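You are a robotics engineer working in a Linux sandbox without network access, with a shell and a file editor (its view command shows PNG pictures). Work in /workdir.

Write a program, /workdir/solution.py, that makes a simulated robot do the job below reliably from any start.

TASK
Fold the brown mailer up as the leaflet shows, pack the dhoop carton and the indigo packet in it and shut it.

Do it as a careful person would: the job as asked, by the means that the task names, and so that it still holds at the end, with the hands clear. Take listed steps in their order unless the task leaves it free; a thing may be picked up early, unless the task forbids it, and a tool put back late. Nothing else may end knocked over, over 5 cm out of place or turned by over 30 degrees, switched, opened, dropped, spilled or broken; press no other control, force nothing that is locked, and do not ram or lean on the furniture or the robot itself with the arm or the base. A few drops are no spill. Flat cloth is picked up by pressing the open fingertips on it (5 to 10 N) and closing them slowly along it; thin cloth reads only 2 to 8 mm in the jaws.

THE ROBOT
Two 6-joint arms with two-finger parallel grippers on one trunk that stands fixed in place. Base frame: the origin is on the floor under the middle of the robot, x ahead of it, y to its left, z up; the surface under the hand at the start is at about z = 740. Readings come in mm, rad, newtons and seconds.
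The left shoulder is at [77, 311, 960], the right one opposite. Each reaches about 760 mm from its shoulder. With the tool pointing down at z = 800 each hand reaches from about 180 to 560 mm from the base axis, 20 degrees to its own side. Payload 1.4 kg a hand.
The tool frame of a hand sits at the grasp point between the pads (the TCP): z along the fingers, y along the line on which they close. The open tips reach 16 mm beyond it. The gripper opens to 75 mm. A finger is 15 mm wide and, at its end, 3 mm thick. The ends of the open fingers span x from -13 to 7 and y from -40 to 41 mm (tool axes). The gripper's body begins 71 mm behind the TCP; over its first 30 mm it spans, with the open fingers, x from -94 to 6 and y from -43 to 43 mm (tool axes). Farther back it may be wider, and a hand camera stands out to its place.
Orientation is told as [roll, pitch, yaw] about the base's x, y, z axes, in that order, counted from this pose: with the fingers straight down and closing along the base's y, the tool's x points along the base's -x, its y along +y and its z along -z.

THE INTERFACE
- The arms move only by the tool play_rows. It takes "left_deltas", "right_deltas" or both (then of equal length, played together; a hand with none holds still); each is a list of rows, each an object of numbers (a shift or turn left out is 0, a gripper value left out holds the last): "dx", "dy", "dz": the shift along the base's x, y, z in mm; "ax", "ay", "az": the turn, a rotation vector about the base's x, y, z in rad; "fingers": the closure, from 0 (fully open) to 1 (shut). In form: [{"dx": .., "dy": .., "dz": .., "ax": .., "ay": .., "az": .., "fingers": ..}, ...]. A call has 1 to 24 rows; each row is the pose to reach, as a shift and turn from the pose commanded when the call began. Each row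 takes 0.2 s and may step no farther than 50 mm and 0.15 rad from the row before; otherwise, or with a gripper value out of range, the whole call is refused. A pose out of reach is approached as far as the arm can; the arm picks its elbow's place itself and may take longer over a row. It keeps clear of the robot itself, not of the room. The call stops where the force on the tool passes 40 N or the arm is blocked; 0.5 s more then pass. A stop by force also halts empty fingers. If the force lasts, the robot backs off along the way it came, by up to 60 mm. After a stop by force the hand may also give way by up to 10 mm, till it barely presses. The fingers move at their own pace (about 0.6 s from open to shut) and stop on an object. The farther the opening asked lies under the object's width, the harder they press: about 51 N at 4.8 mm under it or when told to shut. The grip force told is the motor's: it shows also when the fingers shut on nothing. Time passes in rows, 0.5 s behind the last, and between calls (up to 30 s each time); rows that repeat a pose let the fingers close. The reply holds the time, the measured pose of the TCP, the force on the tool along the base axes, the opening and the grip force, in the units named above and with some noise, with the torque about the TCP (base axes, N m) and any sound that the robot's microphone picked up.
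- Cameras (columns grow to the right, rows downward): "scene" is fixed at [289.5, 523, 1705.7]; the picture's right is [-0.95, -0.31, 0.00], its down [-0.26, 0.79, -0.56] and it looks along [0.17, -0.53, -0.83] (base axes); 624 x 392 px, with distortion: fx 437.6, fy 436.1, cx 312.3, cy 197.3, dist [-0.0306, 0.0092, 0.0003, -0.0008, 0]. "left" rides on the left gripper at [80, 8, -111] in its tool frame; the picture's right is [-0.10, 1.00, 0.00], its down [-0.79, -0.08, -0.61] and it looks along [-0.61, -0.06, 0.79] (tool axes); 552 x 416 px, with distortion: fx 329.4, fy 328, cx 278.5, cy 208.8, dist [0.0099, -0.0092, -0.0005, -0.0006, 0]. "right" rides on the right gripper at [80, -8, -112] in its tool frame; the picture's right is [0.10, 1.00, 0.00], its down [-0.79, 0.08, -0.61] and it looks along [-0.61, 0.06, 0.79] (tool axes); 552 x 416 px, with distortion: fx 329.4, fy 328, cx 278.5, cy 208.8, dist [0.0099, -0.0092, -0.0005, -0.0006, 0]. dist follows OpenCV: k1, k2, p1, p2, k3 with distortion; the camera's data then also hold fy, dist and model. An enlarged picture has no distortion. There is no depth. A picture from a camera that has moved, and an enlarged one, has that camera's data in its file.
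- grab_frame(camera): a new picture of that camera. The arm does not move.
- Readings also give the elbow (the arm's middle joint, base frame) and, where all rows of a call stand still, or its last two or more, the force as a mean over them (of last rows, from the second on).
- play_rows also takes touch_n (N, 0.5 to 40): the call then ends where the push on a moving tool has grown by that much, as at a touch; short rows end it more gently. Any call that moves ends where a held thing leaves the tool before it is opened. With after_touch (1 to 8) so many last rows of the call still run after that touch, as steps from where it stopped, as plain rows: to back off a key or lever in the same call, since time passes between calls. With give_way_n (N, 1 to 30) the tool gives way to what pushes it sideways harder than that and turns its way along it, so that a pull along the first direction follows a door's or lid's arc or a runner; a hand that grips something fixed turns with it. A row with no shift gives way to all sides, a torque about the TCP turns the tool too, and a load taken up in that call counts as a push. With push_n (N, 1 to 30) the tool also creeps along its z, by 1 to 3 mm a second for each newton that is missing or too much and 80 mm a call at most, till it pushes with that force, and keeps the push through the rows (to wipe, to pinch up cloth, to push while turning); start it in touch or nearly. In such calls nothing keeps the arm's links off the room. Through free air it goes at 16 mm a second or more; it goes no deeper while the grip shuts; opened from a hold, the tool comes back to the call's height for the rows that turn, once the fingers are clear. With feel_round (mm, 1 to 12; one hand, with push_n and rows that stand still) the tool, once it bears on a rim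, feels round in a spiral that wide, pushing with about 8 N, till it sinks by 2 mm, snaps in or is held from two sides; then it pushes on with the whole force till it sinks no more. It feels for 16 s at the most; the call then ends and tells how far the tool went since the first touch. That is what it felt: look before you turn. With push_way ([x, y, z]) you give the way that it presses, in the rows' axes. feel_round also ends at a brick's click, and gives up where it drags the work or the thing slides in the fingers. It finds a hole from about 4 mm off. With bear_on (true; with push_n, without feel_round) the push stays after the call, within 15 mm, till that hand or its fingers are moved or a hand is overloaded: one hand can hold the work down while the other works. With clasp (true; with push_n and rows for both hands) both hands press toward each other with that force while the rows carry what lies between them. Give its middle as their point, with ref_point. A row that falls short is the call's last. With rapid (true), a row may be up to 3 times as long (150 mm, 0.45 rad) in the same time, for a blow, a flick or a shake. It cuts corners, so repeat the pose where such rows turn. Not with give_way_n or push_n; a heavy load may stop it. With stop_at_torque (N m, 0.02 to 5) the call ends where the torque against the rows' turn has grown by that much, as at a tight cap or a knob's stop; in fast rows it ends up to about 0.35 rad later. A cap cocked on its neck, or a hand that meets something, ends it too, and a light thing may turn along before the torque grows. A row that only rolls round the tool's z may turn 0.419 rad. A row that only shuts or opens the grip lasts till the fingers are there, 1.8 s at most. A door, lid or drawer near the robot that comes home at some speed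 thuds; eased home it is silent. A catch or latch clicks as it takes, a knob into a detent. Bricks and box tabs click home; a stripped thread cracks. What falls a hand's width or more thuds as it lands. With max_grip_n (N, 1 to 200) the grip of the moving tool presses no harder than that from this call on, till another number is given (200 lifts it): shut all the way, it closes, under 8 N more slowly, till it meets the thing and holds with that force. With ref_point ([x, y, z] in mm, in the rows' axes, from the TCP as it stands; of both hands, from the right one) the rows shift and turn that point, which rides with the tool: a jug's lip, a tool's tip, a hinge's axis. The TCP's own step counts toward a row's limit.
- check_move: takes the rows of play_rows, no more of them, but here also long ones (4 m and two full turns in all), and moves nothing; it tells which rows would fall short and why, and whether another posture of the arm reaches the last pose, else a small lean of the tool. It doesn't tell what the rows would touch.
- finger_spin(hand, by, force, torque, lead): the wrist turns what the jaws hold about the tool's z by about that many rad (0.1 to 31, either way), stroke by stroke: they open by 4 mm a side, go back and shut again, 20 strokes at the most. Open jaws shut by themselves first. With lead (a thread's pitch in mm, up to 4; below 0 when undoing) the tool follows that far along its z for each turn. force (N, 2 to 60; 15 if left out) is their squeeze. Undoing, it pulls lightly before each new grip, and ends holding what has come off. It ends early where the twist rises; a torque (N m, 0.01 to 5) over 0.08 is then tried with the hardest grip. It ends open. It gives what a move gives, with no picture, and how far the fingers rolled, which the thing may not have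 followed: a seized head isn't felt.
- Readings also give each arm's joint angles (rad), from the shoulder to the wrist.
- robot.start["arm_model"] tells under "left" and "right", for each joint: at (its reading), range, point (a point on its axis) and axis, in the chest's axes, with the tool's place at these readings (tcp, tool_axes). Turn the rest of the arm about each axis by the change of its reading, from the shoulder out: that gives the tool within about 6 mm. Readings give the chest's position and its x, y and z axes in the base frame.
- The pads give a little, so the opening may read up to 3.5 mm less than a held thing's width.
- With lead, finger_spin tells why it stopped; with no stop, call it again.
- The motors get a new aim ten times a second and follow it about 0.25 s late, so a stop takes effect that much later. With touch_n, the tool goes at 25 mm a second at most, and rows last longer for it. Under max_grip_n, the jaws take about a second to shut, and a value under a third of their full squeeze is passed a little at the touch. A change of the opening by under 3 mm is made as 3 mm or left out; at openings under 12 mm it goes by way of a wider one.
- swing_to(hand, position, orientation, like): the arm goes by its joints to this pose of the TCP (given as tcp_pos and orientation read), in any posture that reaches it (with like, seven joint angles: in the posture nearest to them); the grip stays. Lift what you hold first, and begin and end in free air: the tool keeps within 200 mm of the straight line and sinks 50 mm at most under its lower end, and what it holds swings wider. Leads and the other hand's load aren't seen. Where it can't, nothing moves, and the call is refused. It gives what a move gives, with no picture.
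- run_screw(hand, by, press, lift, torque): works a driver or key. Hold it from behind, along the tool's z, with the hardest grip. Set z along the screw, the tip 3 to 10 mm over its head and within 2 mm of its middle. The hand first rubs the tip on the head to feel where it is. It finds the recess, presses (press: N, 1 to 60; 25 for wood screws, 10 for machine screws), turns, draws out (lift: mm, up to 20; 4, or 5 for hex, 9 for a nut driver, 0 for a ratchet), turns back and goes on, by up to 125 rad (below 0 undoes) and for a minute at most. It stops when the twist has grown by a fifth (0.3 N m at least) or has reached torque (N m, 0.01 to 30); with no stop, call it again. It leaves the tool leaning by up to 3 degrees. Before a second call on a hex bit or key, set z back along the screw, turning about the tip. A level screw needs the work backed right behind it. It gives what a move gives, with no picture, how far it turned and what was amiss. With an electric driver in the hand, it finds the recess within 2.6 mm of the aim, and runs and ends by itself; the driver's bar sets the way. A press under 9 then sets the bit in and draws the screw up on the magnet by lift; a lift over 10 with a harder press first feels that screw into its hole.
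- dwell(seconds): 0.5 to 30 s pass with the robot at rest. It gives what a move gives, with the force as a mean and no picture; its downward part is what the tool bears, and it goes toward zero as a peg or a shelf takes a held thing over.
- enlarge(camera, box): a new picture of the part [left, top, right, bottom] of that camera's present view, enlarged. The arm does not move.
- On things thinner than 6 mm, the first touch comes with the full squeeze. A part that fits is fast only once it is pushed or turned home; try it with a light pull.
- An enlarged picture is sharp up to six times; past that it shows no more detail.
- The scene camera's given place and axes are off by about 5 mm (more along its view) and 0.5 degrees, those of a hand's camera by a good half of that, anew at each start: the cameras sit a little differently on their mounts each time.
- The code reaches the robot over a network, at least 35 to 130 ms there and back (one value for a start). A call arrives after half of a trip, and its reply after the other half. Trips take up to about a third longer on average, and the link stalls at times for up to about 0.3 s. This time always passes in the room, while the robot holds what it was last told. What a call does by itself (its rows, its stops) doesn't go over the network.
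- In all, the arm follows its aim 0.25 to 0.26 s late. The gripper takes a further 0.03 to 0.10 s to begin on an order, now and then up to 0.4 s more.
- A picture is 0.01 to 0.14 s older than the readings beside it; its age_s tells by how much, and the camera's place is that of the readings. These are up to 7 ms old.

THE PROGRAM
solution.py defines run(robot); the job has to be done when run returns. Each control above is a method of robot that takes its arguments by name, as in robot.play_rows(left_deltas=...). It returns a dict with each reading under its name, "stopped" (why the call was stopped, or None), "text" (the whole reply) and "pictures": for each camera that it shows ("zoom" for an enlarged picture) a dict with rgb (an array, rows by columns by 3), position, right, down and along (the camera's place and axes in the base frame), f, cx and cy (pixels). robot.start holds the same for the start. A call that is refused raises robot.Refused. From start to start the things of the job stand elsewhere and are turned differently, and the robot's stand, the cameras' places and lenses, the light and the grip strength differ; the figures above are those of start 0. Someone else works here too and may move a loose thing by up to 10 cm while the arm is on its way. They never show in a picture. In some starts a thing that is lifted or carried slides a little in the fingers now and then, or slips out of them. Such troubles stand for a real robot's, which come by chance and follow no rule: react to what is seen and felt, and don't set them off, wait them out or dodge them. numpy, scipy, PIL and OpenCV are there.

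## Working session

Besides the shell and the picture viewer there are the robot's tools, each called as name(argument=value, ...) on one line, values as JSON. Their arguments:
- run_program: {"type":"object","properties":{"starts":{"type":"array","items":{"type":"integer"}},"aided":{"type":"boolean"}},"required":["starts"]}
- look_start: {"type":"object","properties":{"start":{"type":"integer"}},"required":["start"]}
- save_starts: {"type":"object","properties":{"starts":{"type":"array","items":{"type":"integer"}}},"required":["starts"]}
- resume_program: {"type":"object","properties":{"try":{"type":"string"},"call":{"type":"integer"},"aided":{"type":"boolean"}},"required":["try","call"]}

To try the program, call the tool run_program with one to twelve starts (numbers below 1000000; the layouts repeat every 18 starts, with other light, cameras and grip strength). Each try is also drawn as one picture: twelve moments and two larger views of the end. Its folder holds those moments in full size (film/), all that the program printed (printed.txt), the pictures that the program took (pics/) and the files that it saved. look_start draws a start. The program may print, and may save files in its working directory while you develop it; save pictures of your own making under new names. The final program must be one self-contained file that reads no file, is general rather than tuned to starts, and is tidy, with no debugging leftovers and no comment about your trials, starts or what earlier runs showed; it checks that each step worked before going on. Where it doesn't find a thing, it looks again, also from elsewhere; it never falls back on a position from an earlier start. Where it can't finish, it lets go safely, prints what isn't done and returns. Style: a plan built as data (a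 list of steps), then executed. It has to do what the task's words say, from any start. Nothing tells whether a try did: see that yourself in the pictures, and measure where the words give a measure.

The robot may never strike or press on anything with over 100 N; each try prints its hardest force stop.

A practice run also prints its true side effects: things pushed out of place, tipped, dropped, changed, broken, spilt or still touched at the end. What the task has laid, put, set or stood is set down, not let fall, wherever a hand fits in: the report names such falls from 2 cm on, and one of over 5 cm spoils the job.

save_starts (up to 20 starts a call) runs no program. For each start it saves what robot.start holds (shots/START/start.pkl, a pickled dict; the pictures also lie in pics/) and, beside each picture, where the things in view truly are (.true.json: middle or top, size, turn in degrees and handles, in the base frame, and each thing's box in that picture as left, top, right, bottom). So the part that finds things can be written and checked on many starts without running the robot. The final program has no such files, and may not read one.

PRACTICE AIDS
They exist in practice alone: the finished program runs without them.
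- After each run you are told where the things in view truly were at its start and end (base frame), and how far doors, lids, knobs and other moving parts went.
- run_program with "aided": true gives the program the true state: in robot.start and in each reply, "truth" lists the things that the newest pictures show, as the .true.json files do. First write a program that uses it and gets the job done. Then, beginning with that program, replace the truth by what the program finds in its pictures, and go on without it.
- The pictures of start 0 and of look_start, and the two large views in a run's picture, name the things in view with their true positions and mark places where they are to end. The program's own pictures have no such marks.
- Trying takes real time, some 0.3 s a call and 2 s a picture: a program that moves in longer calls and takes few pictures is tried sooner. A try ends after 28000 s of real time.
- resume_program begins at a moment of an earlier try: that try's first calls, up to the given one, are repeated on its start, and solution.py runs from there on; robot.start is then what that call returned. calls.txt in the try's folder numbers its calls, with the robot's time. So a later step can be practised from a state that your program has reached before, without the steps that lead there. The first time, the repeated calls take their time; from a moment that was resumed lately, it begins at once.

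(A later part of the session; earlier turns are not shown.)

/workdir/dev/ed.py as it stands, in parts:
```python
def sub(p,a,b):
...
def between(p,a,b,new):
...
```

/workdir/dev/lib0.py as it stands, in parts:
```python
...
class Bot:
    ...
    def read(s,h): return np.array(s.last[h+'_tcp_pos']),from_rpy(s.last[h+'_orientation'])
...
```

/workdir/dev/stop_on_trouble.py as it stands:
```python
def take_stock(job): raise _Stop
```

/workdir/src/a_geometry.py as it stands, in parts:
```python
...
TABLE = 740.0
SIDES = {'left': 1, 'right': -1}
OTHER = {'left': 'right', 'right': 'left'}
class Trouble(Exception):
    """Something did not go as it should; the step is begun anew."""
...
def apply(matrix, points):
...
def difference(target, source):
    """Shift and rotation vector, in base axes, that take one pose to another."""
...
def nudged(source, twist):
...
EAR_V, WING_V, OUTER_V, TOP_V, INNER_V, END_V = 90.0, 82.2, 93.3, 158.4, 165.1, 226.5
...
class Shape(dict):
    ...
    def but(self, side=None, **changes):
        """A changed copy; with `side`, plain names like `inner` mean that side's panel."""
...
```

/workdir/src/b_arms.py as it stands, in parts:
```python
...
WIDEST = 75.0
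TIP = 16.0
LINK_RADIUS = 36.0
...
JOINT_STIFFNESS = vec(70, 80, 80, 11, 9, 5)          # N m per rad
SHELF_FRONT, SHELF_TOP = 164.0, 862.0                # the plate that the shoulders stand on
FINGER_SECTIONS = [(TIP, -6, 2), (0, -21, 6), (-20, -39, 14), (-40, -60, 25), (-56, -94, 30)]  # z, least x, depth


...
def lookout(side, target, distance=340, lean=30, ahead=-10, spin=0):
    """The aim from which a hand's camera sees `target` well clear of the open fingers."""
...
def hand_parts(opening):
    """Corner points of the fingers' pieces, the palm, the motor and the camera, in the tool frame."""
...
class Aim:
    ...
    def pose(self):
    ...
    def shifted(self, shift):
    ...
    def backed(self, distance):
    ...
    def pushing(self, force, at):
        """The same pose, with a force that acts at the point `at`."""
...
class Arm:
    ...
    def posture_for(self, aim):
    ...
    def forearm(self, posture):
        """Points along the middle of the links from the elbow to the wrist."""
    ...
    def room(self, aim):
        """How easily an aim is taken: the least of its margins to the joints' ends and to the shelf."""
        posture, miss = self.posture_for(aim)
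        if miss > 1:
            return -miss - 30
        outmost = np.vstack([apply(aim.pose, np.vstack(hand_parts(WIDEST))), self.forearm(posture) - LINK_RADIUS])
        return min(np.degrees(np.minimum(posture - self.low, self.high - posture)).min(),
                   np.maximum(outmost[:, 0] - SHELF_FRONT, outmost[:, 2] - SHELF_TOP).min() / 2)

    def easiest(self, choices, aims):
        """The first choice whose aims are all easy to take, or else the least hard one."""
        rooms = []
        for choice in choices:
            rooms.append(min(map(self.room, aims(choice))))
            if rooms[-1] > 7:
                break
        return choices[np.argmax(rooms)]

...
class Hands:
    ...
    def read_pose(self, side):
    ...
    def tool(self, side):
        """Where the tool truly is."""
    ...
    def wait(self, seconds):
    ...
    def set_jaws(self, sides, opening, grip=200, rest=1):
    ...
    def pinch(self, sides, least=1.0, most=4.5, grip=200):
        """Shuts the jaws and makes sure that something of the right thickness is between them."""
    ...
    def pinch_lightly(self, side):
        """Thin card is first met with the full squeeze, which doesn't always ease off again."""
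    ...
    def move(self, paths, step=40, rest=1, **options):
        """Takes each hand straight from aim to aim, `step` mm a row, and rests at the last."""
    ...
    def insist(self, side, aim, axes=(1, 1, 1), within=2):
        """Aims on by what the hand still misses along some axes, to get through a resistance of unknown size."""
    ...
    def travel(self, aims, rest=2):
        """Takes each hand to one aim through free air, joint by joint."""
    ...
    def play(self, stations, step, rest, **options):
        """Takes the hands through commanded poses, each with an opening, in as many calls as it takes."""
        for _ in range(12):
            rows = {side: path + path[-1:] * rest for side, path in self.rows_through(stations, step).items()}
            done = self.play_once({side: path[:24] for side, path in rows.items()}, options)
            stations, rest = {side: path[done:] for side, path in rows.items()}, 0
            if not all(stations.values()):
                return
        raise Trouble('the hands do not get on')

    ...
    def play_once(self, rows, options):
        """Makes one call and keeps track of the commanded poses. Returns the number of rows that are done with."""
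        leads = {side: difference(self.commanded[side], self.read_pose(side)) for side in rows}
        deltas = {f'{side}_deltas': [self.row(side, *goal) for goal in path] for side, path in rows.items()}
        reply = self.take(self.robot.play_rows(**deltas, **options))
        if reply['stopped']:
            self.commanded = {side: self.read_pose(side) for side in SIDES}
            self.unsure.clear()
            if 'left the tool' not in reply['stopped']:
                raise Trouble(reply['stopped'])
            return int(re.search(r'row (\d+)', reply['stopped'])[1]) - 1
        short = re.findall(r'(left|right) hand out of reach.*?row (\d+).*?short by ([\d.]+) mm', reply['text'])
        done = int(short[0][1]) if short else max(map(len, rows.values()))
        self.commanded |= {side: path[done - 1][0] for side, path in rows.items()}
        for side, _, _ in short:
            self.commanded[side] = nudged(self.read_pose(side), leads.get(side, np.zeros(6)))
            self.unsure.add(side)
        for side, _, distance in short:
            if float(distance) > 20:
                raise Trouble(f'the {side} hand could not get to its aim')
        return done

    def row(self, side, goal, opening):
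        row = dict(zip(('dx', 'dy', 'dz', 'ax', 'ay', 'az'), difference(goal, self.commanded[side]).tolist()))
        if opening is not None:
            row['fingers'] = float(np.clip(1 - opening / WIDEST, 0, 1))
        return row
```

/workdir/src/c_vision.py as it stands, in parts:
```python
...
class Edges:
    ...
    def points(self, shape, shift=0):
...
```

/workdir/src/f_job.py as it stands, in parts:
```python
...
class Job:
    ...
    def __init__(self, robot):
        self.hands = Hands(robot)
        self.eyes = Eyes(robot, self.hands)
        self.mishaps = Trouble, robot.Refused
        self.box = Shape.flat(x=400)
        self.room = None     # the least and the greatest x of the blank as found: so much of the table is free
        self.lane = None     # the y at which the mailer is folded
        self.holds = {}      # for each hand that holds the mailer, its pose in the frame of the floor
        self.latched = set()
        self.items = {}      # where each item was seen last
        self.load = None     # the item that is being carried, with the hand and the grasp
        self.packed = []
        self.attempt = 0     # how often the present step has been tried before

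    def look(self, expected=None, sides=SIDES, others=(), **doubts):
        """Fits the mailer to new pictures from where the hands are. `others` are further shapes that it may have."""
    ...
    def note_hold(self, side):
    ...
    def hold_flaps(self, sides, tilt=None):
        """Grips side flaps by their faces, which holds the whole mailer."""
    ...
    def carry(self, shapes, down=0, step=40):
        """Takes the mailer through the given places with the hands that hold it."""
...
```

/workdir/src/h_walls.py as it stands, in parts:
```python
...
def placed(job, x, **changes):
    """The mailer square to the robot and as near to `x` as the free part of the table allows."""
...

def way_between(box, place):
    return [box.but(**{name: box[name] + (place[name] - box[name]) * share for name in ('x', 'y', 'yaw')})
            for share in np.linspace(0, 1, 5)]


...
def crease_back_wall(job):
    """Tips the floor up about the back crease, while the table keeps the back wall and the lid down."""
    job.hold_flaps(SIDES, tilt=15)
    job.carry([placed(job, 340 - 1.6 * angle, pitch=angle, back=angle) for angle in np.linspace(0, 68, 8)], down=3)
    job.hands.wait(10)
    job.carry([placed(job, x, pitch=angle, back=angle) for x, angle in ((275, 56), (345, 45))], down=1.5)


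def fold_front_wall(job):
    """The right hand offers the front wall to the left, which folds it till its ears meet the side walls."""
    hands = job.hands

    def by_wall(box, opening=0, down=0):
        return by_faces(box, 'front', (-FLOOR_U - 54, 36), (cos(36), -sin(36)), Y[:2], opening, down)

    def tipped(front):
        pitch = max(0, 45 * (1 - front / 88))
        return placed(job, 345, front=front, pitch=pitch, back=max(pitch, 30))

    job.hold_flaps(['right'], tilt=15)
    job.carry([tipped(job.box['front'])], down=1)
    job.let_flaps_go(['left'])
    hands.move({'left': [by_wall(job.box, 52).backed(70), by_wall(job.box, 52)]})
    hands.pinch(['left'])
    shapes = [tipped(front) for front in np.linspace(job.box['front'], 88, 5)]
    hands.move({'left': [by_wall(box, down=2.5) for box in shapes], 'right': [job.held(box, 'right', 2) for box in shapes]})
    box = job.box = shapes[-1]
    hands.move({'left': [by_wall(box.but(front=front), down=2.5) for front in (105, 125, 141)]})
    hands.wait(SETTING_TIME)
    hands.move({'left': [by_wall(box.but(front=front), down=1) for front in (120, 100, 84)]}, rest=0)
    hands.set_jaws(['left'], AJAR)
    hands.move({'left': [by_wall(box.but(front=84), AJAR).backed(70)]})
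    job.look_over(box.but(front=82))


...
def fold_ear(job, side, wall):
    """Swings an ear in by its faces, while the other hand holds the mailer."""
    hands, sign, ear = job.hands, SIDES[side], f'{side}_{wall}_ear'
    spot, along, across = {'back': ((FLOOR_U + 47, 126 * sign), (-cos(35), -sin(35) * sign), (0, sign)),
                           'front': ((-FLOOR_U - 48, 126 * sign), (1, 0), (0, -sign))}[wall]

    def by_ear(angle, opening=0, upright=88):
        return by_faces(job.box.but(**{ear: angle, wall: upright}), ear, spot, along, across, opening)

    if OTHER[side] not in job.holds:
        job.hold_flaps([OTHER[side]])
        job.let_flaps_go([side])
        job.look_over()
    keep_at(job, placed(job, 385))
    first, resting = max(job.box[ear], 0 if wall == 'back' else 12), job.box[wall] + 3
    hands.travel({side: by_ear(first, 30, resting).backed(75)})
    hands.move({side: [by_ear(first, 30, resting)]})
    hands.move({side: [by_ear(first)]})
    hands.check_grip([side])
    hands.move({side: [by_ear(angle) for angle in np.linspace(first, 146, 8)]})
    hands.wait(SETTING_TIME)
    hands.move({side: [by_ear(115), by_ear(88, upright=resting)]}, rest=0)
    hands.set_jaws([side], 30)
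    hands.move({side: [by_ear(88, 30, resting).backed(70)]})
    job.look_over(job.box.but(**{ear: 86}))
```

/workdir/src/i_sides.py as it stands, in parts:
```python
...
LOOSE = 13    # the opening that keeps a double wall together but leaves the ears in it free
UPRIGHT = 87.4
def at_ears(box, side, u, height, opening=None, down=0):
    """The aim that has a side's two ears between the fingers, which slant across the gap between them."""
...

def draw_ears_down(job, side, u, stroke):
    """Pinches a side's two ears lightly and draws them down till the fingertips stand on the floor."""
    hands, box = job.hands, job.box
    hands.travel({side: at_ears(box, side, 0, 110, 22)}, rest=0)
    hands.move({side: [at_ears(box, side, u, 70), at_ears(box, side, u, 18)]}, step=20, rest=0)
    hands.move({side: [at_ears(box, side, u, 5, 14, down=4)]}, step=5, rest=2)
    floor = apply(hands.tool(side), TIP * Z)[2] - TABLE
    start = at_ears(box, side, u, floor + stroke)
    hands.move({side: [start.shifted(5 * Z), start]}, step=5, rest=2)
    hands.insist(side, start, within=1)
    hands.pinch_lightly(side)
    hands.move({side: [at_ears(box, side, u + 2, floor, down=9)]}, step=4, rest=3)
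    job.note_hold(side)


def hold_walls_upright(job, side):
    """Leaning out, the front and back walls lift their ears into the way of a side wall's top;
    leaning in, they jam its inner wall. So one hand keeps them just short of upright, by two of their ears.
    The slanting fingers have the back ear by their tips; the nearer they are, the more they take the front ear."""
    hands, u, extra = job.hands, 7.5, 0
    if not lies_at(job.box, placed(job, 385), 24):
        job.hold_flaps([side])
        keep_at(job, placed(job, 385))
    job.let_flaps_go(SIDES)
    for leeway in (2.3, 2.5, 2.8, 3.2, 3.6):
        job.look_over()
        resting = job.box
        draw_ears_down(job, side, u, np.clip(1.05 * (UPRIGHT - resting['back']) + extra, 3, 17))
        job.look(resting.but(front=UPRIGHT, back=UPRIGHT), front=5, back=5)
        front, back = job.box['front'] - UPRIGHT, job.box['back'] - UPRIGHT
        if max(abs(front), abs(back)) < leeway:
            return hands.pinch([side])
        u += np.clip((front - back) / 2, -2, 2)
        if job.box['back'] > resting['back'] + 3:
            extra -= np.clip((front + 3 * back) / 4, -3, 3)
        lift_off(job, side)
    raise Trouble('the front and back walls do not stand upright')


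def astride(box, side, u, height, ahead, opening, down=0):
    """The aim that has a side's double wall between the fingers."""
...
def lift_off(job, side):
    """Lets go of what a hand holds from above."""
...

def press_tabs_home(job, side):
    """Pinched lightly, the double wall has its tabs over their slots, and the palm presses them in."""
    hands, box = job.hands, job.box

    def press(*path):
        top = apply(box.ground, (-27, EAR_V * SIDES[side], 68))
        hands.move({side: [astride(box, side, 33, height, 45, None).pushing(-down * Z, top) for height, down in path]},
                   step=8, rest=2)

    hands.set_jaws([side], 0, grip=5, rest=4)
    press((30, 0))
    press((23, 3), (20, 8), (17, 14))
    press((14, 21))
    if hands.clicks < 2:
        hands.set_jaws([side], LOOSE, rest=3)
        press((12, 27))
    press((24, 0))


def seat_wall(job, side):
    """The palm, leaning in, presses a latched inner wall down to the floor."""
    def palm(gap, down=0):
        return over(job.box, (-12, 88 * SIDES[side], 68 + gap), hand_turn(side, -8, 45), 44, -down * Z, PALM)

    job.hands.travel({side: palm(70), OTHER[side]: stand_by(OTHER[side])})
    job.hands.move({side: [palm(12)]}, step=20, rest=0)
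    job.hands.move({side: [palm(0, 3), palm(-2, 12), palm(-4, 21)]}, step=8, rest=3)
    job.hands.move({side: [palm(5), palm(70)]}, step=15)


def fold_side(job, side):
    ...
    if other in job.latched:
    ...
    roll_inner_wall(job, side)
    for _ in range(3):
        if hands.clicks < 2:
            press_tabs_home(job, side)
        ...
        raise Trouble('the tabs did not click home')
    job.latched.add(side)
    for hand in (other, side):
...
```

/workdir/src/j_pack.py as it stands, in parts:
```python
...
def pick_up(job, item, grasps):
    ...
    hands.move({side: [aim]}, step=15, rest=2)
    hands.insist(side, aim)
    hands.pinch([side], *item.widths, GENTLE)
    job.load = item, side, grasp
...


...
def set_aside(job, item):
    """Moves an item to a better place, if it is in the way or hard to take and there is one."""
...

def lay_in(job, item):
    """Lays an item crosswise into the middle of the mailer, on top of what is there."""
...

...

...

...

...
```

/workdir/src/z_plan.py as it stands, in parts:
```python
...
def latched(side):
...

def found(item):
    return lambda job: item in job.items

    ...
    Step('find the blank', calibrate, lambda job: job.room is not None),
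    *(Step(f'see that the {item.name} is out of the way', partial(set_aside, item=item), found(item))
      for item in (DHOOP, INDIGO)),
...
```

```bash
cd /workdir && cat > /tmp/e.py <<'E'
exec(open('/workdir/dev/ed.py').read())
p='src/b_arms.py'
sub(p,"SHELF_FRONT, SHELF_TOP = 164.0, 862.0                # the plate that the shoulders stand on\n","SHELF_FRONT, SHELF_TOP = 164.0, 862.0                # the plate that the shoulders stand on\nSHOULDER_RADIUS = 68.0\n")
between(p,'''        """How easily an aim is taken''','''    def easiest''','''        """How easily an aim is taken: the least of its margins to the joints' ends, the shelf and the shoulder."""
        posture, miss = self.posture_for(aim)
        if miss > 1:
            return -miss - 30
        hand = apply(aim.pose, np.vstack(hand_parts(WIDEST)))
        x, _, z = np.vstack([hand, self.forearm(posture) - LINK_RADIUS]).T
        return min(np.degrees(np.minimum(posture - self.low, self.high - posture)).min(),
                   np.maximum(x - SHELF_FRONT, z - SHELF_TOP).min() / 2,
                   (np.linalg.norm((hand - self.points[0])[:, :2], axis=1).min() - SHOULDER_RADIUS) / 2)

''')
sub(p,"""        for _ in range(12):
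            rows =""","""        for _ in range(25):
            rows =""")
sub(p,"stations, rest = {side: path[done:] for side, path in rows.items()}, 0","stations, step, rest = {side: path[done:] for side, path in rows.items()}, 45, 0")
between(p,"        short = re.findall(","    def row(self",'''        short = re.findall(r'(left|right) hand out of reach.*?row (\\d+)(.*?)short by ([\\d.]+) mm and ([\\d.]+)', reply['text'])
        done = int(short[0][1]) if short else max(map(len, rows.values()))
        before = self.commanded | {side: path[done - 2][0] for side, path in rows.items() if done > 1}
        self.commanded |= {side: path[done - 1][0] for side, path in rows.items()}
        for side, _, reason, distance, angle in short:
            self.unsure.add(side)
            if 'would meet' in reason:      # the arm has stopped on its way
                back = difference(before[side], self.commanded[side])
                length = np.linalg.norm(back[:3]) + 100 * np.linalg.norm(back[3:]) + 1e-6
                share = min(1, (float(distance) + 100 * float(angle)) / length)
                self.commanded[side] = nudged(self.commanded[side], back * share)
            else:
                self.commanded[side] = nudged(self.read_pose(side), leads.get(side, np.zeros(6)))
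        for side, _, _, distance, _ in short:
            if float(distance) > 20:
                raise Trouble(f'the {side} hand could not get to its aim')
        return done

''')
p='src/h_walls.py'
sub(p,'''def way_between(box, place):''','''def cramped(job):
    """From 0 to 1: how near to the shelf the flat blank has to lie."""
    return np.interp(placed(job, 340, back=0, lid=0)['x'], (290, 340), (1, 0))


def hold_for_tipping(job, sides):
    job.hold_flaps(sides, tilt=15 - 6 * cramped(job))


def way_between(box, place):''')
between(p,'''    job.hold_flaps(SIDES, tilt=15)''','''def fold_front_wall''','''    x = 340 - 45 * cramped(job)
    hold_for_tipping(job, SIDES)
    job.carry([placed(job, x - 1.6 * angle, pitch=angle, back=angle) for angle in np.linspace(0, 68, 8)], down=3)
    job.hands.wait(10)
    job.carry([placed(job, x - nearer, pitch=angle, back=angle) for nearer, angle in ((65, 56), (20, 52))], down=1.5)


''')
sub(p,'''        pitch = max(0, 45 * (1 - front / 88))
        return placed(job, 345, front=front, pitch=pitch, back=max(pitch, 30))

    job.hold_flaps(['right'], tilt=15)''','''        pitch = max(0, (45 + 7 * cramped(job)) * (1 - front / 88))
        return placed(job, 338, front=front, pitch=pitch, back=max(pitch, 30))

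    hold_for_tipping(job, ['right'])''')
sub(p,"    job.hold_flaps(['right'], tilt=15)\n    back, tip","    hold_for_tipping(job, ['right'])\n    back, tip")
between(p,"    first, resting = max(job.box[ear]","    hands.move({side: [by_ear(first)]})",'''    first, resting = max(job.box[ear], 0 if wall == 'back' else 12), job.box[wall] + 3     # the wrist turns no farther
    meeting = replace(by_ear(first, 30 if wall == 'back' else 40, resting), point=by_ear(job.box[ear], 0, resting).point)
    hands.travel({side: meeting.backed(75)})
    hands.move({side: [meeting]}, step=25)
''')
p='src/j_pack.py'
sub(p,'''    hands.insist(side, aim)
''','''    if hands.tool(side)[2, 3] > aim.pose[2, 3] + 9:
        raise Trouble(f'the fingers did not get down beside the {item.name}')
    hands.insist(side, aim)
''')
sub(p,'''def lay_in(job, item):''','''def clear_the_way(job, item):
    set_aside(job, item)
    job.cleared.add(item)


def lay_in(job, item):''')
p='src/f_job.py'
sub(p,"        self.load = None ","        self.cleared = set()     # the items that were seen to be out of the way\n        self.load = None ")
p='src/z_plan.py'
sub(p,'''def found(item):
    return lambda job: item in job.items''','''def cleared(item):
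    return lambda job: item in job.cleared''')
sub(p,"partial(set_aside, item=item), found(item))","partial(clear_the_way, item=item), cleared(item))")
p='src/i_sides.py'
between(p,"def draw_ears_down","def hold_walls_upright",'''def take_ears(job, side, u, height):
    """Pinches a side's two ears lightly, `height` above the floor. Returns where the fingertips met the floor."""
    hands, box = job.hands, job.box
    hands.travel({side: at_ears(box, side, 0, 110, 22)}, rest=0)
    hands.move({side: [at_ears(box, side, u, 70), at_ears(box, side, u, 18)]}, step=20, rest=0)
    hands.move({side: [at_ears(box, side, u, 5, 14, down=4)]}, step=5, rest=2)
    floor = apply(hands.tool(side), TIP * Z)[2] - TABLE
    start = at_ears(box, side, u, floor + height)
    hands.move({side: [start.shifted(5 * Z), start]}, step=5, rest=2)
    hands.insist(side, start, within=1)
    hands.pinch_lightly(side)
    return at_ears(box, side, u + 2, floor, down=9)


def draw_ears_down(job, side, aim):
    job.hands.move({side: [aim]}, step=4, rest=3)
    job.note_hold(side)


''')
sub(p,'''        draw_ears_down(job, side, u, np.clip(1.05 * (UPRIGHT - resting['back']) + extra, 3, 17))
        job.look(resting.but(front=UPRIGHT, back=UPRIGHT), front=5, back=5)
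''','''        hands.travel({other: lookout(other, apply(resting.ground, (10, 0, 30)), ahead=8)}, rest=0)
        draw_ears_down(job, side, take_ears(job, side, u, np.clip(1.05 * (UPRIGHT - resting['back']) + extra, 3, 17)))
        job.look(resting.but(front=UPRIGHT, back=UPRIGHT), [other], **dict.fromkeys(('x', 'y', 'yaw', 'front', 'back'), 2))
''')
sub(p,"hands, u, extra = job.hands, 7.5, 0","hands, other, u, extra = job.hands, OTHER[side], 7, 0")
sub(p,'''def seat_wall(job, side):''','''def draw_walls_in(job, side):
    """While a side's pinched double wall keeps its ears, the other hand draws its own farther down."""
    other = OTHER[side]
    lift_off(job, other)
    aim = take_ears(job, other, 5, 7)
    job.hands.set_jaws([side], LOOSE, rest=3)
    draw_ears_down(job, other, aim)
    job.hands.pinch([other])


def seat_wall(job, side):''')
between(p,"    for _ in range(3):\n        if hands.clicks < 2:","    job.latched.add(side)",'''    for attempt in range(4):
        if attempt and other not in job.latched:
            draw_walls_in(job, side)
        press_tabs_home(job, side)
        if hands.clicks >= 2:
            break
        hands.set_jaws([side], 0)
    else:
        raise Trouble('the tabs did not click home')
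''')
E
python3 /tmp/e.py; sed -n 1,58p dev/wrap.py | grep -n "STATE\|state" | cut -c1-300; cat dev/ed.py
```

```text
def sub(p,a,b):
    s=open(p).read(); assert a in s,(p,a); open(p,'w').write(s.replace(a,b))
def between(p,a,b,new):
    s=open(p).read(); i=s.index(a); j=s.index(b,i+1) if b else len(s); open(p,'w').write(s[:i]+new+s[j:])
```

```bash
cd /workdir && sed -n '116,$p' dev/wrap.py | cut -c1-330
```

```text
class _Pk(_pickle.Pickler):
    def persistent_id(s,o): return 'robot' if isinstance(o,_Proxy) else None
_marks={}; _carry0=carry_out; _Job0=Job; _run0=run
class _Stop(BaseException): pass
def carry_out(job,step):
    r=job.hands.robot; r.job=job
    if STATE and not _marks and (OPT.get('at') or STATE['name']) not in step.name: return True
    f=_io.BytesIO(); job.hands.readings={k:v for k,v in job.hands.readings.items() if k not in('pictures','truth','arm_model')}; mh=job.__dict__.pop('mishaps'); _Pk(f).dump((job,r.shape)); job.mishaps=mh
    _marks[step.name]=dict(name=step.name,calls=r.calls,job=f.getvalue()); _pickle.dump(_marks,open('state.pkl','wb'))
    if OPT.get('stop') and OPT['stop'] in step.name: raise _Stop
    _log('==',step.name,'call',r.calls,'t=%.0f'%job.hands.readings['clock'],'real %.0f'%(_time.time()-_T0))
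    if r.dry: r.r.step=step.name; r.r.job=job
    return _carry0(job,step)
def Job(robot):
    if not STATE: return _Job0(robot)
    u=_pickle.Unpickler(_io.BytesIO(STATE['job'])); u.persistent_load=lambda p:robot; job,robot.shape=u.load(); robot.calls=STATE['calls']
    job.__dict__={'items':{},'packed':[],'load':None,**job.__dict__,'mishaps':(Trouble,robot.Refused)}
    _it={i.name:i for i in(DHOOP,INDIGO)}; job.items={_it[k.name]:v for k,v in job.items.items()}; job.packed=[_it[k.name] for k in job.packed]
    if robot.dry: robot.r.place(job)
    return job
def run(robot):
    global _T0; _T0=_time.time()
    _RB[:]=[_Proxy(robot)]
    try: _run0(_RB[0])
    except _Stop: _log('stopped')
    except Exception as e: _log('CRASH',repr(e),' < '.join('%s:%d'%(x.name,x.lineno) for x in _tb.extract_tb(e.__traceback__)[::-1][:5])); _sys.stdout.write('CRASH')
    _log('end real %.0f'%(_time.time()-_T0))
```

```bash
cd /workdir && sed -i "s/job.__dict__={'items':{},/job.__dict__={'cleared':set(),'items':{},/" dev/wrap.py && ./b && OMP_NUM_THREADS=1 python3 dev/dry2.py | sed -E 's/\[put [^]]*\] 0\]//g' | grep -vE ': *$' | cut -c1-200 | tr '\n' ' ' | sed 's/---/\n/g' | cut -c1-250; ./b "runs/088_start28:left side wall@244" spy=1 stop="right side wall" +dev/stop_on_trouble.py
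```

```text
 0: 308 calls    fold up the front wall: [lim lj4 3] 
 1: 295 calls    see that the dhoop carton is out of the way: [leaflet l 8]    fold up the front wall: [lim lj4 1] 
 2: 307 calls    fold up the front wall: [lim lj4 1] 
 3: 281 calls    fold up the front wall: [lim lj4 1] 
 4: 294 calls    fold up the front wall: [lim lj4 1] 
 5: 295 calls    fold up the front wall: [lim lj4 1] 
 6: 302 calls  
 7: 294 calls    fold up the front wall: [lim lj4 3] 
 8: 281 calls    fold up the front wall: [lim lj4 1] 
 9: 307 calls    fold up the front wall: [lim lj4 1] 
 10: 302 calls  
 11: 302 calls    raise the side flaps: [shelf l 5]   fold up the front wall: [lim lj4 0] 
 12: 295 calls    fold up the front wall: [lim lj4 1] 
 13: 294 calls    fold up the front wall: [lim lj4 1] 
 14: 285 calls    raise the side flaps: [shelf l 8]   fold up the front wall: [lim lj4 0] 
 15: 282 calls    raise the side flaps: [shelf l 7]   bring the blank to the work place: [hand near dhoop 0]   fold up the front wall: [lim lj4 1] 
 16: 308 calls    fold up the front wall: [lim lj4 2] 
 17: 294 calls    fold up the front wall: [lim lj4 1] 
resume runs/088_start28 244 fold the left side wall
```

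```bash
cd /workdir && ./b "runs/088_start28:left side wall" spy=1 stop="right side wall" +dev/stop_on_trouble.py
```

```text
resume runs/088_start28 199 fold the left side wall
```

resume_program(try="runs/088_start28", call=199, aided=true)

```text
start 28: the program ran to its end; ended at 649 s after 123 calls; force stops 0; side effects: order box is still touched; order box right front ear is still touched; order box left side is still touched; order box left inner is still touched; picture: runs/089_start28/film.png
truly, at the start (base frame, mm): brown mailer middle [333.0, -95.0, 741.0], turned -120.0 degrees; dhoop carton middle [526.0, 168.0, 749.0], turned -130.0 degrees; brown mailer inside top [337.0, -97.0, 743.0], turned -120.0 degrees; indigo packet middle [453.0, -432.0, 751.0], turned 76.0 degrees; brown mailer left front ear middle [315.0, 48.0, 741.0], turned to -0.0 degrees (shut 90.0, open 0.0); brown mailer front wall middle [257.0, -51.0, 741.0], turned to 0.0 degrees (shut 90.0, open 0.0); brown mailer left outer wall middle [396.0, 14.0, 741.0], turned to -0.0 degrees (shut 90.0, open 0.0); brown mailer left wall top middle [414.0, 45.0, 741.0], turned to 0.0 degrees (shut 90.0, open 0.0); brown mailer left inner wall middle [432.0, 75.0, 741.0], turned to 0.0 degrees (shut 90.0, open 0.0); brown mailer right front ear middle [200.0, -151.0, 741.0], turned to -0.0 degrees (shut 90.0, open 0.0); brown mailer left back ear middle [467.0, -40.0, 741.0], turned to 0.0 degrees (shut 90.0, open 0.0); brown mailer back wall middle [411.0, -140.0, 741.0], turned to -0.0 degrees (shut 90.0, open 0.0); brown mailer right inner wall middle [235.0, -266.0, 741.0], turned to 0.0 degrees (shut 90.0, open 0.0); brown mailer right outer wall middle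 [270.0, -205.0, 741.0], turned to -0.0 degrees (shut 90.0, open 0.0); brown mailer right wall top middle [252.0, -236.0, 741.0], turned to 0.0 degrees (shut 90.0, open 0.0); brown mailer right back ear middle [352.0, -239.0, 741.0], turned to 0.0 degrees (shut 90.0, open 0.0)
truly, at the end (base frame, mm): brown mailer middle [421.0, -54.0, 742.0], turned -86.0 degrees; dhoop carton middle [526.0, 168.0, 749.0], turned -130.0 degrees; brown mailer inside top [424.0, -54.0, 743.0], turned -86.0 degrees; indigo packet middle [453.0, -432.0, 751.0], turned 76.0 degrees; brown mailer left outer wall middle [414.0, 39.0, 774.0], turned to 90.3 degrees (shut 90.0, open 0.0); brown mailer left inner wall middle [414.0, 32.0, 778.0], turned to 117.3 degrees (shut 90.0, open 0.0); brown mailer right front ear middle [396.0, -146.0, 772.0], turned to 90.9 degrees (shut 90.0, open 0.0); brown mailer left front ear middle [383.0, 33.0, 772.0], turned to 89.8 degrees (shut 90.0, open 0.0); brown mailer left wall top middle [414.0, 35.0, 808.0], turned to 62.4 degrees (shut 90.0, open 0.0); brown mailer left back ear middle [450.0, 38.0, 776.0], turned to 89.9 degrees (shut 90.0, open 0.0); brown mailer right outer wall middle [430.0, -180.0, 742.0], turned to 0.1 degrees (shut 90.0, open 0.0); brown mailer right back ear middle [463.0, -143.0, 776.0], turned to 86.0 degrees (shut 90.0, open 0.0); brown mailer right wall top middle [432.0, -216.0, 742.0], turned to 1.1 degrees (shut 90.0, open 0.0); brown mailer front wall middle [365.0, -58.0, 774.0], turned to 91.3 degrees (shut 90.0, open 0.0); brown mailer right inner wall middle [434.0, -244.0, 762.0], turned to 37.4 degrees (shut 90.0, open 0.0); brown mailer back wall middle [482.0, -50.0, 774.0], turned to 81.8 degrees (shut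 90.0, open 0.0)
truly, parts that move: brown mailer left front ear turns from 90 (shut) to 0 (open) degrees: -0 at the start, -6 to 144.2 on the way, 89.8 at the end; brown mailer front wall turns from 90 (shut) to 0 (open) degrees: 0 at the start, -1.4 to 138.9 on the way, 91.3 at the end; brown mailer left outer wall turns from 90 (shut) to 0 (open) degrees: -0 at the start, -5.7 to 90.4 on the way, 90.3 at the end; brown mailer left wall top turns from 90 (shut) to 0 (open) degrees: 0 at the start, -0.4 to 70.9 on the way, 62.4 at the end; brown mailer left inner wall turns from 90 (shut) to 0 (open) degrees: 0 at the start, 0 to 137.5 on the way, 117.3 at the end; brown mailer right front ear turns from 90 (shut) to 0 (open) degrees: -0 at the start, -6 to 146 on the way, 90.9 at the end; brown mailer left back ear turns from 90 (shut) to 0 (open) degrees: 0 at the start, -23.9 to 145 on the way, 89.9 at the end; brown mailer back wall turns from 90 (shut) to 0 (open) degrees: -0 at the start, -0.3 to 146.4 on the way, 81.8 at the end
```

```bash
cd /workdir && cat > short_log <<'E'
#!/bin/bash
# ./short_log [dir-prefix] [from-pattern] : compact log
d=$(ls -d /workdir/runs/${1:-0}* | tail -1)
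sed -n "/${2:-==}/,\$p" $d/log.txt | sed -E 's/ (lfe|lbe|rfe|rbe|lw|rw|L|T)=[-0-9]+(\([-+0-9]+\))*//g; s/ [pr]-?0\b//g; s/ n[0-9]+//; s/[a-z_]+\///' | awk '{k=$1 $3 $4; if($1==">>" && k==p) next; p=k; print}' | cut -c1-150 | head -${3:-30}
E
chmod +x short_log; ./short_log
```

```text
== fold the left side wall call 199 t=406 real 0
 look 204 hold_walls_upright q0.82 err[-0.4 -0.6 -0.4] 399,-55,-0 y6.2 F=83 li=37 ri=38(-5)
 look 216 hold_walls_upright q0.82 err[-0.6 -0.7 -0.1] 400,-56,-0 y5.7 F=86 B=86 ro=0(+3) ri=38(-6)
   spy wait 399,-56,-0 y5.9 F=86 lo=80 li=26 ri=38
 look 229 raise_outer_wall q0.83 err[-2.8 -0.1 -0.7] 399,-55,-0 y5.7 F=86(+3) B=86 li=37 ri=38
  >> 242 play_once stopped in row 2 (left hand): the held thing left the tool; the commanded pose is now the measured one
 look 247 roll_inner_wall q0.87 err[-1.5 0.6 -1.0] 400,-56,0 y5.7 F=86 B=86 lo=90 lt=57(+8) li=122(-7) ri=38(+3)
!! fold the left side wall: the tabs did not click home
stopped
end real 578
```

```bash
cd /workdir && cat sm; cat dev/stop_on_trouble.py; ./ev 088_start27 263 272 left; ./ev 088_start31 244 252 left; ./ev 088_start32 226 233 left;  ./ev 089_start28 240 254 left
```

```text
#!/bin/bash
# joins spy + mv lines: ./sm [run] [from call] [to call]
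cd /workdir; D=$(ls -d runs/$1* | tail -1)
python3 - "$D" ${2:-0} ${3:-9999} <<'P'
import sys,re
spy=''; call=0
for l in open(sys.argv[1]+'/log.txt'):
    l=l.strip()
    if l.startswith('spy'): spy=l[4:].strip(); continue
    m=re.match(r'(mv|look|>>|item) (\d+)',l)
    if m: call=int(m[2])
    if l.startswith('mv'):
        l=re.sub(r'mv (\d+) (\S*/)?(\S*)',lambda m:m[1]+' '+m[3][:9],l).replace(', ',',')+' | '+spy; spy=''
    l=re.sub(r' [lr](fe|be|o)=(89|90)\b| [lr]t=(8[6-9]|90)\b| [lr]i=9[0-4]\b| [FB]=(89|90|91)\b','',l)
    if int(sys.argv[2])<=call<=int(sys.argv[3]): print(l[:210])
P
def take_stock(job): raise _Stop
263 t522.2 l [371,81,785] F[-1,0,0] w24.0 g1 
264 t523.6 l [370,81,785] F[-1,4,4] w20.2 g35 
265 t524.8 l [371,78,777] F[-2,1,3] w24.3 g1 
266 t526.5 l [370,84,778] F[0,0,6] w8.5 g60 
269 t529.2 l [370,84,778] F[1,0,5] w9.3 g6 
270 t531.1 l [387,86,771] F[-2,0,2] w9.3 g7 
271 t534.3 l [388,86,764] F[-6,0,18] w9.3 g7 
272 t536.0 l [387,87,762] F[-7,1,27] w9.3 g7 
244 t502.7 l [369,71,786] F[-1,0,3] w24.2 g1 
245 t503.8 l [368,71,787] F[-1,2,4] w19.5 g20 
246 t505.0 l [369,68,778] F[-2,1,2] w23.8 g1 
247 t507.4 l [368,74,778] F[1,-1,4] w8.6 g51 
250 t510.1 l [368,73,778] F[1,0,4] w9.4 g9 
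251 t512.1 l [383,75,777] F[-2,0,0] w9.4 g5 
252 t515.2 l [384,74,771] F[-6,1,18] w9.4 g5 
226 t457.9 l [379,91,784] F[-2,3,5] w20.2 g30 
227 t459.1 l [379,88,776] F[-1,1,4] w24.7 g1 
228 t460.9 l [379,94,777] F[0,0,6] w8.5 g51 
231 t463.7 l [379,94,777] F[-2,3,5] w9.2 g8 
232 t465.7 l [397,95,767] F[-4,3,2] w9.4 g4 
233 t468.9 l [399,94,761] F[-6,2,20] w9.5 g5 
240 t480.3 l [381,26,792] F[-1,1,3] w31.8 g0 
241 t481.6 l [382,27,790] F[-4,4,5] w22.5 g4 
242 t482.8 l [382,28,790] F[0,-1,0] w16.0 g4 stopped in row 2 (left hand): the held thing left the tool; 
243 t483.6 l [382,28,788] F[-3,2,5] w15.8 g3 
244 t485.4 l [384,26,779] F[-2,0,2] w20.5 g0 
245 t487.2 l [383,30,777] F[-1,2,4] w8.2 g56 
248 t490.0 l [383,30,777] F[0,-1,3] w9.0 g6 
249 t492.0 l [399,33,777] F[0,-2,0] w9.0 g7 
250 t495.3 l [401,32,768] F[-4,-1,17] w9.2 g4 
251 t497.3 l [400,32,766] F[-4,0,24] w9.5 g5 
252 t498.7 l [399,30,764] F[-4,0,24] w13.5 g0 
253 t500.6 l [396,32,759] F[-6,2,30] w13.5 g0 
254 t505.0 l [407,30,773] F[-2,-2,0] w13.2 g1 
```

```bash
cd /workdir && sed -n 48,59p dev/wrap.py | cut -c1-200; grep -n "def _where" -A3 dev/wrap.py | cut -c1-260; cat > dev/x7.py <<'E'
_press0=press_tabs_home
def press_tabs_home(job,side):
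    _press0(job,side); raise _Stop
E
./b "runs/089_start28:left side wall@229" spy=2 moves=1 tabs=1 +dev/x7.py
```

```text
            d=s.point(n,u,p.crease[1])-t['pivot']; a=np.array(t['axis']); a=a*np.sign(a@ax)
            if 'ear' in n or 'wing' in n: d=d-ax*(d@ax)
            e+=[d,(ax-a)*100]
        return np.concatenate(e)
    return make(least_squares(err,[g['pitch']+.01]+[g[n] for n in free]).x),set(H)
def _text(s,seen=None,ref=None):
    t='%.0f,%.0f,%.0f y%.1f p%.0f r%.0f '%tuple(s[n] for n in PLACE)
    return t+' '.join('%s=%.0f'%(_SH[n],s[n])+('(%+.0f)'%(ref[n]-s[n]) if ref and abs(ref[n]-s[n])>2.5 else '') for n in CREASES if (abs(s[n])>1.5 or ref and abs(ref[n])>2.5) and (seen is None or n in
def _truth(job,guess):
    r=job.hands.robot; t=_true_shape(r.fresh,Shape(r.shape or guess,**{n:guess[n] for n in PLACE}))
    if t: r.shape=t[0]
    return t
12:def _where():
13-    f=[x for x in _tb.extract_stack() if x.filename==_tb.extract_stack()[-1].filename and not x.name.startswith(('_','<')) and x.name not in('g','play','move','travel','run','carry_out','look','look_over','set_jaws')]
14-    return '/'.join(x.name for x in f[-2:])
15-def print(*a): _log('!!',*a)
resume runs/089_start28 229 fold the left side wall
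```

resume_program(try="runs/089_start28", call=229, aided=true)

```text
start 28: the program ran to its end; ended at 509 s after 48 calls; force stops 0; side effects: order box right front ear is still touched; order box right back ear is still touched; order box left inner is still touched; order box left roll is still touched; picture: runs/090_start28/film.png
truly, at the start (base frame, mm): brown mailer middle [333.0, -95.0, 741.0], turned -120.0 degrees; dhoop carton middle [526.0, 168.0, 749.0], turned -130.0 degrees; brown mailer inside top [337.0, -97.0, 743.0], turned -120.0 degrees; indigo packet middle [453.0, -432.0, 751.0], turned 76.0 degrees; brown mailer left front ear middle [315.0, 48.0, 741.0], turned to -0.0 degrees (shut 90.0, open 0.0); brown mailer front wall middle [257.0, -51.0, 741.0], turned to 0.0 degrees (shut 90.0, open 0.0); brown mailer left outer wall middle [396.0, 14.0, 741.0], turned to -0.0 degrees (shut 90.0, open 0.0); brown mailer left wall top middle [414.0, 45.0, 741.0], turned to 0.0 degrees (shut 90.0, open 0.0); brown mailer left inner wall middle [432.0, 75.0, 741.0], turned to 0.0 degrees (shut 90.0, open 0.0); brown mailer right front ear middle [200.0, -151.0, 741.0], turned to -0.0 degrees (shut 90.0, open 0.0); brown mailer left back ear middle [467.0, -40.0, 741.0], turned to 0.0 degrees (shut 90.0, open 0.0); brown mailer back wall middle [411.0, -140.0, 741.0], turned to -0.0 degrees (shut 90.0, open 0.0); brown mailer right inner wall middle [235.0, -266.0, 741.0], turned to 0.0 degrees (shut 90.0, open 0.0); brown mailer right outer wall middle [270.0, -205.0, 741.0], turned to -0.0 degrees (shut 90.0, open 0.0); brown mailer right wall top middle [252.0, -236.0, 741.0], turned to 0.0 degrees (shut 90.0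, open 0.0); brown mailer right back ear middle [352.0, -239.0, 741.0], turned to 0.0 degrees (shut 90.0, open 0.0)
truly, at the end (base frame, mm): brown mailer middle [415.0, -58.0, 742.0], turned -89.0 degrees; dhoop carton middle [526.0, 168.0, 749.0], turned -130.0 degrees; brown mailer inside top [419.0, -57.0, 744.0], turned -89.0 degrees; indigo packet middle [453.0, -432.0, 751.0], turned 76.0 degrees; brown mailer left outer wall middle [413.0, 36.0, 775.0], turned to 90.0 degrees (shut 90.0, open 0.0); brown mailer left inner wall middle [413.0, 28.0, 778.0], turned to 114.4 degrees (shut 90.0, open 0.0); brown mailer left front ear middle [380.0, 32.0, 775.0], turned to 89.6 degrees (shut 90.0, open 0.0); brown mailer right front ear middle [382.0, -149.0, 775.0], turned to 86.8 degrees (shut 90.0, open 0.0); brown mailer right outer wall middle [417.0, -184.0, 743.0], turned to -0.2 degrees (shut 90.0, open 0.0); brown mailer right back ear middle [449.0, -148.0, 776.0], turned to 87.7 degrees (shut 90.0, open 0.0); brown mailer left back ear middle [447.0, 33.0, 776.0], turned to 89.6 degrees (shut 90.0, open 0.0); brown mailer left wall top middle [413.0, 33.0, 809.0], turned to 62.9 degrees (shut 90.0, open 0.0); brown mailer right wall top middle [417.0, -219.0, 743.0], turned to 1.2 degrees (shut 90.0, open 0.0); brown mailer right inner wall middle [417.0, -248.0, 763.0], turned to 37.5 degrees (shut 90.0, open 0.0); brown mailer front wall middle [356.0, -58.0, 774.0], turned to 85.9 degrees (shut 90.0, open 0.0); brown mailer back wall middle [473.0, -57.0, 776.0], turned to 85.8 degrees (shut 90.0, open 0.0)
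truly, parts that move: brown mailer left front ear turns from 90 (shut) to 0 (open) degrees: -0 at the start, -0 to 91.7 on the way, 89.6 at the end; brown mailer front wall turns from 90 (shut) to 0 (open) degrees: 0 at the start, 0 to 86.2 on the way, 85.9 at the end; brown mailer left outer wall turns from 90 (shut) to 0 (open) degrees: -0 at the start, -0 to 90.5 on the way, 90 at the end; brown mailer left wall top turns from 90 (shut) to 0 (open) degrees: 0 at the start, 0 to 69.1 on the way, 62.9 at the end; brown mailer left inner wall turns from 90 (shut) to 0 (open) degrees: 0 at the start, 0 to 133.2 on the way, 114.4 at the end; brown mailer right front ear turns from 90 (shut) to 0 (open) degrees: -0 at the start, -0 to 87.7 on the way, 86.8 at the end; brown mailer left back ear turns from 90 (shut) to 0 (open) degrees: 0 at the start, 0 to 91.7 on the way, 89.6 at the end; brown mailer back wall turns from 90 (shut) to 0 (open) degrees: -0 at the start, -0 to 86.2 on the way, 85.8 at the end
```

```bash
cd /workdir && ./sm 090 | sed -E 's/ (rfe|rbe|ri|lfe|lbe|L)=[-0-9]+//g; s/[0-9]+,-[0-9]+,-?0 y[0-9.]+ p-?0 r-?0//' | cut -c1-130 | head -30
```

```text
== fold the left side wall call 199 t=406 real 0
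-- live after call 229
231 roll_inne l [-9,220,139] e [-1,0,-1] F [2,-1,1] w52.0 g0 |  F=86 B=86 lo=42 li=37
233 roll_inne l [-9,176,43] e [-5,0,0] F [-1,1,1] w52.0 g0 |  F=86 B=86 lo=42 li=37
235 roll_inne l [-5,114,70] e [0,4,1] F [0,2,1] w52.0 g0 |  F=86 B=86 lo=85 lt=2 li=38
237 roll_inne l [-7,102,62] e [9,-4,15] F [0,2,7] w52.0 g0 |  F=86 B=86 lt=12 li=58
239 roll_inne l [-7,101,57] e [17,-11,24] F [0,2,8] w52.2 g1 |  F=86 B=86 lt=18 li=77
241 roll_inne l [-8,99,52] e [21,-18,29] F [0,1,7] w52.2 g2 |  F=86 B=86 lt=29 li=88
243 roll_inne l [-9,99,44] e [21,-22,28] F [1,-1,5] w52.5 g2 |  F=86 B=86 lo=86 lt=28 li=108
245 roll_inne l [-8,100,38] e [24,-29,31] F [-1,-2,7] w52.5 g3 | F86.2 B86.2 z-0 r-0 ltab v54.5 z19.1 o88.2 t25.4
247 roll_inne l [-7,83,54] e [1,3,4] F [-1,1,2] w49.0 g0 |  F=86 B=86 lo=75 lt=18
249 roll_inne l [-7,80,44] e [3,-2,8] F [0,2,2] w39.0 g0 |  F=86 B=86 lo=84 lt=20 li=108
251 roll_inne l [-6,79,37] e [5,-4,10] F [0,1,2] w32.5 g0 | F86.2 B86.2 z-0 r-0 ltab v51.4 z22.5 o87.6 t22.0
253 roll_inne l [-6,82,29] e [6,-6,9] F [5,-3,1] w25.2 g1 | F86.2 B86.2 z-0 r0 ltab v64.5 z12.3 o90.1 t23.5
>> 254 roll_inner_wall/play_once stopped in row 2 (left hand): the held thing left the tool; the commanded pose is now the measure
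256 roll_inne l [-4,87,27] e [7,-6,10] F [1,-2,3] w16.5 g4 | F86.2 B86.2 z0 r-0 ltab v74.9 z7.4 o90.4 t39.5
258 roll_inne l [-5,84,21] e [3,-6,9] F [-2,1,4] w20.8 g1 | F86.2 B86.2 z0 r-0 ltab v72.0 z8.5 o90.4 t35.2
260 roll_inne l [-5,89,20] e [3,-1,8] F [-2,0,3] w8.2 g54 | F86.2 B86.2 z0 r-0 ltab v87.1 z4.4 o90.4 t57.0
look 262 fold_side/roll_inner_wall q0.75 n204 err[0.2 -2.5 -0.5]  F=86 B=86(-6) lw=-1(+5) lt=57(+8) li=122(-7)(-4)(+6)
264 press_tab l [-9,91,20] e [3,-1,8] F [-1,1,3] w9.0 g7 | F86.2 B86.2 z0 r-0 ltab v86.9 z4.2 o90.4 t59.4
266 press l [18,92,22] e [-15,1,-8] F [-2,-1,1] w9.0 g7 | F86.1 B86.1 z0 r-0 ltab v87.0 z4.1 o90.4 t60.2
268 press l [19,92,12] e [23,-30,40] F [-5,0,17] w9.5 g5 | F86.1 B86.1 z0 r-0 ltab v86.9 z3.9 o90.4 t61.6
270 press l [18,91,10] e [42,-47,59] F [-6,1,22] w9.5 g6 | F86.1 B86.0 z0 r-0 ltab v87.1 z3.3 o90.3 t68.0
272 press_tab l [17,89,9] e [42,-49,59] F [-4,1,23] w14.2 g8 | F86.0 B85.9 z0 r-0 ltab v81.7 z3.3 o90.5 t69.1
274 press l [14,92,3] e [56,-61,69] F [-6,1,29] w14.0 g7 | F86.0 B85.9 z0 r-0 ltab v81.9 z3.3 o90.5 t69.0
>> 275 press/play_once stopped in row 11 (left hand): the held thing left the tool; the commanded pose is now the measured one
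277 press l [24,89,16] e [-9,-2,-8] F [0,-1,-1] w12.8 g1 | F85.9 B85.8 z0 r-0 ltab v84.2 z3.9 o90.0 t62.9
stopped
end real 184
```

```bash
cd /workdir && for r in 085 086 077; do ./sm $r | grep -A9 -m1 "roll_inne l .*w52" | sed -E 's/ (rfe|rbe|ri|lfe|lbe|L)=[-0-9]+//g; s/[0-9]+,-?[0-9]+,-?[0-9] y[-0-9.]+ p-?0 r-?0//' | cut -c1-125 | tail -8; echo; done; grep -h "roll_inner_wall q" runs/08[148]*/log.txt | sed -E 's/.*err(\[[^]]*\]) ([-0-9,]+).* ([lr]t=[0-9]+).* ([lr]i=1[0-9][0-9]).*/\1 \2 \3 \4/' | cut -c1-60
```

```text
224 roll_inne l [-7,114,68] e [-1,3,-1] F [-2,1,1] w52.0 g0 |  F=87 lo=86 li=34
226 roll_inne l [-8,103,62] e [9,-3,15] F [0,2,4] w52.0 g0 |  F=87 lt=9 li=50
228 roll_inne l [-7,101,59] e [16,-9,23] F [2,3,8] w52.3 g1 |  F=87 lt=18 li=62
230 roll_inne l [-7,98,53] e [19,-16,27] F [1,1,8] w52.3 g1 |  F=87 B=87 lt=44 li=66
232 roll_inne l [-7,101,43] e [19,-19,26] F [0,0,6] w52.5 g2 |  F=87 B=87 lo=87 lt=75 li=63
234 roll_inne l [-6,101,40] e [22,-25,30] F [1,-2,6] w52.5 g3 |  F=87 B=87 lo=88 lt=80 li=67
236 roll_inne l [-8,82,54] e [0,2,4] F [0,0,0] w48.9 g0 |  F=87 B=87 lo=80 lt=59 li=47
238 roll_inne l [-7,79,44] e [3,-3,7] F [-1,0,2] w40.0 g0 |  F=87 B=87 lo=84 lt=71 li=54


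241 roll_inne l [-8,80,54] e [0,0,4] F [-3,2,3] w51.7 g0 | 390,-8,2 y3.3 p0 r-1 lo=79 lt=54 li=54
243 roll_inne l [-7,77,44] e [3,-4,7] F [-1,1,2] w39.7 g1 | 390,-8,2 y3.3 p0 r-1 lo=85 lt=65 li=64
245 roll_inne l [-7,77,35] e [4,-5,8] F [-1,1,3] w31.7 g1 | F91.3 B91.3 z2 r-1 ltab v50.8 z16.1 o87.4 t71.8
247 roll_inne l [-7,81,27] e [5,-5,7] F [0,0,2] w23.3 g1 | F91.1 B91.2 z1 r-1 ltab v66.4 z6.4 o88.7 t75.3
249 roll_inne l [-7,87,26] e [5,-6,9] F [-1,0,2] w17.6 g1 | F91.0 B91.0 z2 r-1 ltab v76.4 z4.1 o89.3 t70.2
251 roll_inne l [-7,89,28] e [1,0,2] F [-1,2,1] w8.4 g58 | F91.0 B91.0 z3 r-1 ltab v87.2 z2.6 o90.0 t74.5
look 253 fold_side/roll_inner_wall q0.70 n169 err[0.4 2.3 1.4] 389,-4,3 y3.0 p-0 r-1 lt=74(-9) li=106(+10)(-5)(+9)
255 press_tab l [-6,90,28] e [1,0,2] F [0,0,0] w9.2 g6 | F91.0 B91.0 z3 r-1 ltab v87.1 z2.6 o90.0 t74.5

[0.5 2.0 0.7] 392,2,1 lt=74 li=106
[1.6 3.7 1.4] 408,5,0 rt=74 ri=106
[0.2 -2.9 0.3] 385,5,-0 lt=72 li=108
[1.5 -1.9 0.3] 395,6,1 rt=74 ri=107
[8.2 15.3 2.9] 382,-12,0 lt=73 li=107
[8.4 21.1 3.5] 402,-8,1 rt=60 ri=120
[2.7 4.5 0.2] 391,1,0 lt=78 li=102
[4.1 6.2 0.8] 399,4,0 rt=76 ri=104
[1.0 -0.2 -0.6] 390,-2,-0 lt=73 li=107
[2.4 0.4 0.3] 408,4,0 rt=74 ri=106
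[0.0 0.9 -1.0] 399,-57,-0 lt=57 li=123
[1.9 -0.4 -0.4] 384,-7,-0 lt=73 li=107
[1.1 1.1 1.2] 397,-3,0 rt=74 ri=107
[1.6 -1.9 -0.2] 391,4,-0 lt=70 li=110
[2.1 1.2 0.4] 404,9,0 rt=74 ri=107
```

```bash
cd /workdir && cat > /tmp/e.py <<'E'
exec(open('/workdir/dev/ed.py').read())
p='src/i_sides.py'
between(p,"def draw_walls_in","def seat_wall","")
between(p,"def take_ears","def hold_walls_upright",'''def draw_ears_down(job, side, u, stroke):
    """Pinches a side's two ears lightly and draws them down till the fingertips stand on the floor."""
    hands, box = job.hands, job.box
    hands.travel({side: at_ears(box, side, 0, 110, 22)}, rest=0)
    hands.move({side: [at_ears(box, side, u, 70), at_ears(box, side, u, 18)]}, step=20, rest=0)
    hands.move({side: [at_ears(box, side, u, 5, 14, down=4)]}, step=5, rest=2)
    floor = apply(hands.tool(side), TIP * Z)[2] - TABLE
    start = at_ears(box, side, u, floor + stroke)
    hands.move({side: [start.shifted(5 * Z), start]}, step=5, rest=2)
    hands.insist(side, start, within=1)
    hands.pinch_lightly(side)
    hands.move({side: [at_ears(box, side, u + 2, floor, down=9)]}, step=4, rest=3)
    job.note_hold(side)


''')
sub(p,"draw_ears_down(job, side, take_ears(job, side, u, np.clip(1.05 * (UPRIGHT - resting['back']) + extra, 3, 17)))","draw_ears_down(job, side, u, np.clip(1.05 * (UPRIGHT - resting['back']) + extra, 3, 17))")
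between(p,"def press_tabs_home","def seat_wall",'''def press_tabs_home(job, side):
    """Pinched lightly, the double wall has its tabs over their slots, and the palm presses them in.
    Tabs that stand beside the slots are swept across them under the palm."""
    hands, box = job.hands, job.box

    def press(*path):
        top = apply(box.ground, (-27, EAR_V * SIDES[side], 68))
        hands.move({side: [astride(box, side, 33, height, 45, None).pushing(-down * Z, top) for height, down in path]},
                   step=8, rest=2)

    hands.set_jaws([side], 0, grip=5, rest=4)
    press((30, 0))
    for grip in (20, 12, 40, 20):
        press((23, 3), (20, 8), (17, 14))
        press((14, 21))
        if hands.clicks >= 2:
            break
        hands.set_jaws([side], LOOSE, rest=3)
        hands.set_jaws([side], 0, grip, rest=6)
        hands.set_jaws([side], 0, grip=5, rest=4)
    press((24, 0))


''')
between(p,"    for attempt in range(4):\n        if attempt and other","    job.latched.add(side)",'''    press_tabs_home(job, side)
    if hands.clicks < 2:
        raise Trouble('the tabs did not click home')
''')
E
python3 /tmp/e.py; ./b "runs/089_start28:left side wall@247" spy=2 moves=1 tabs=1 +dev/x7.py
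```

```text
resume runs/089_start28 247 fold the left side wall
```

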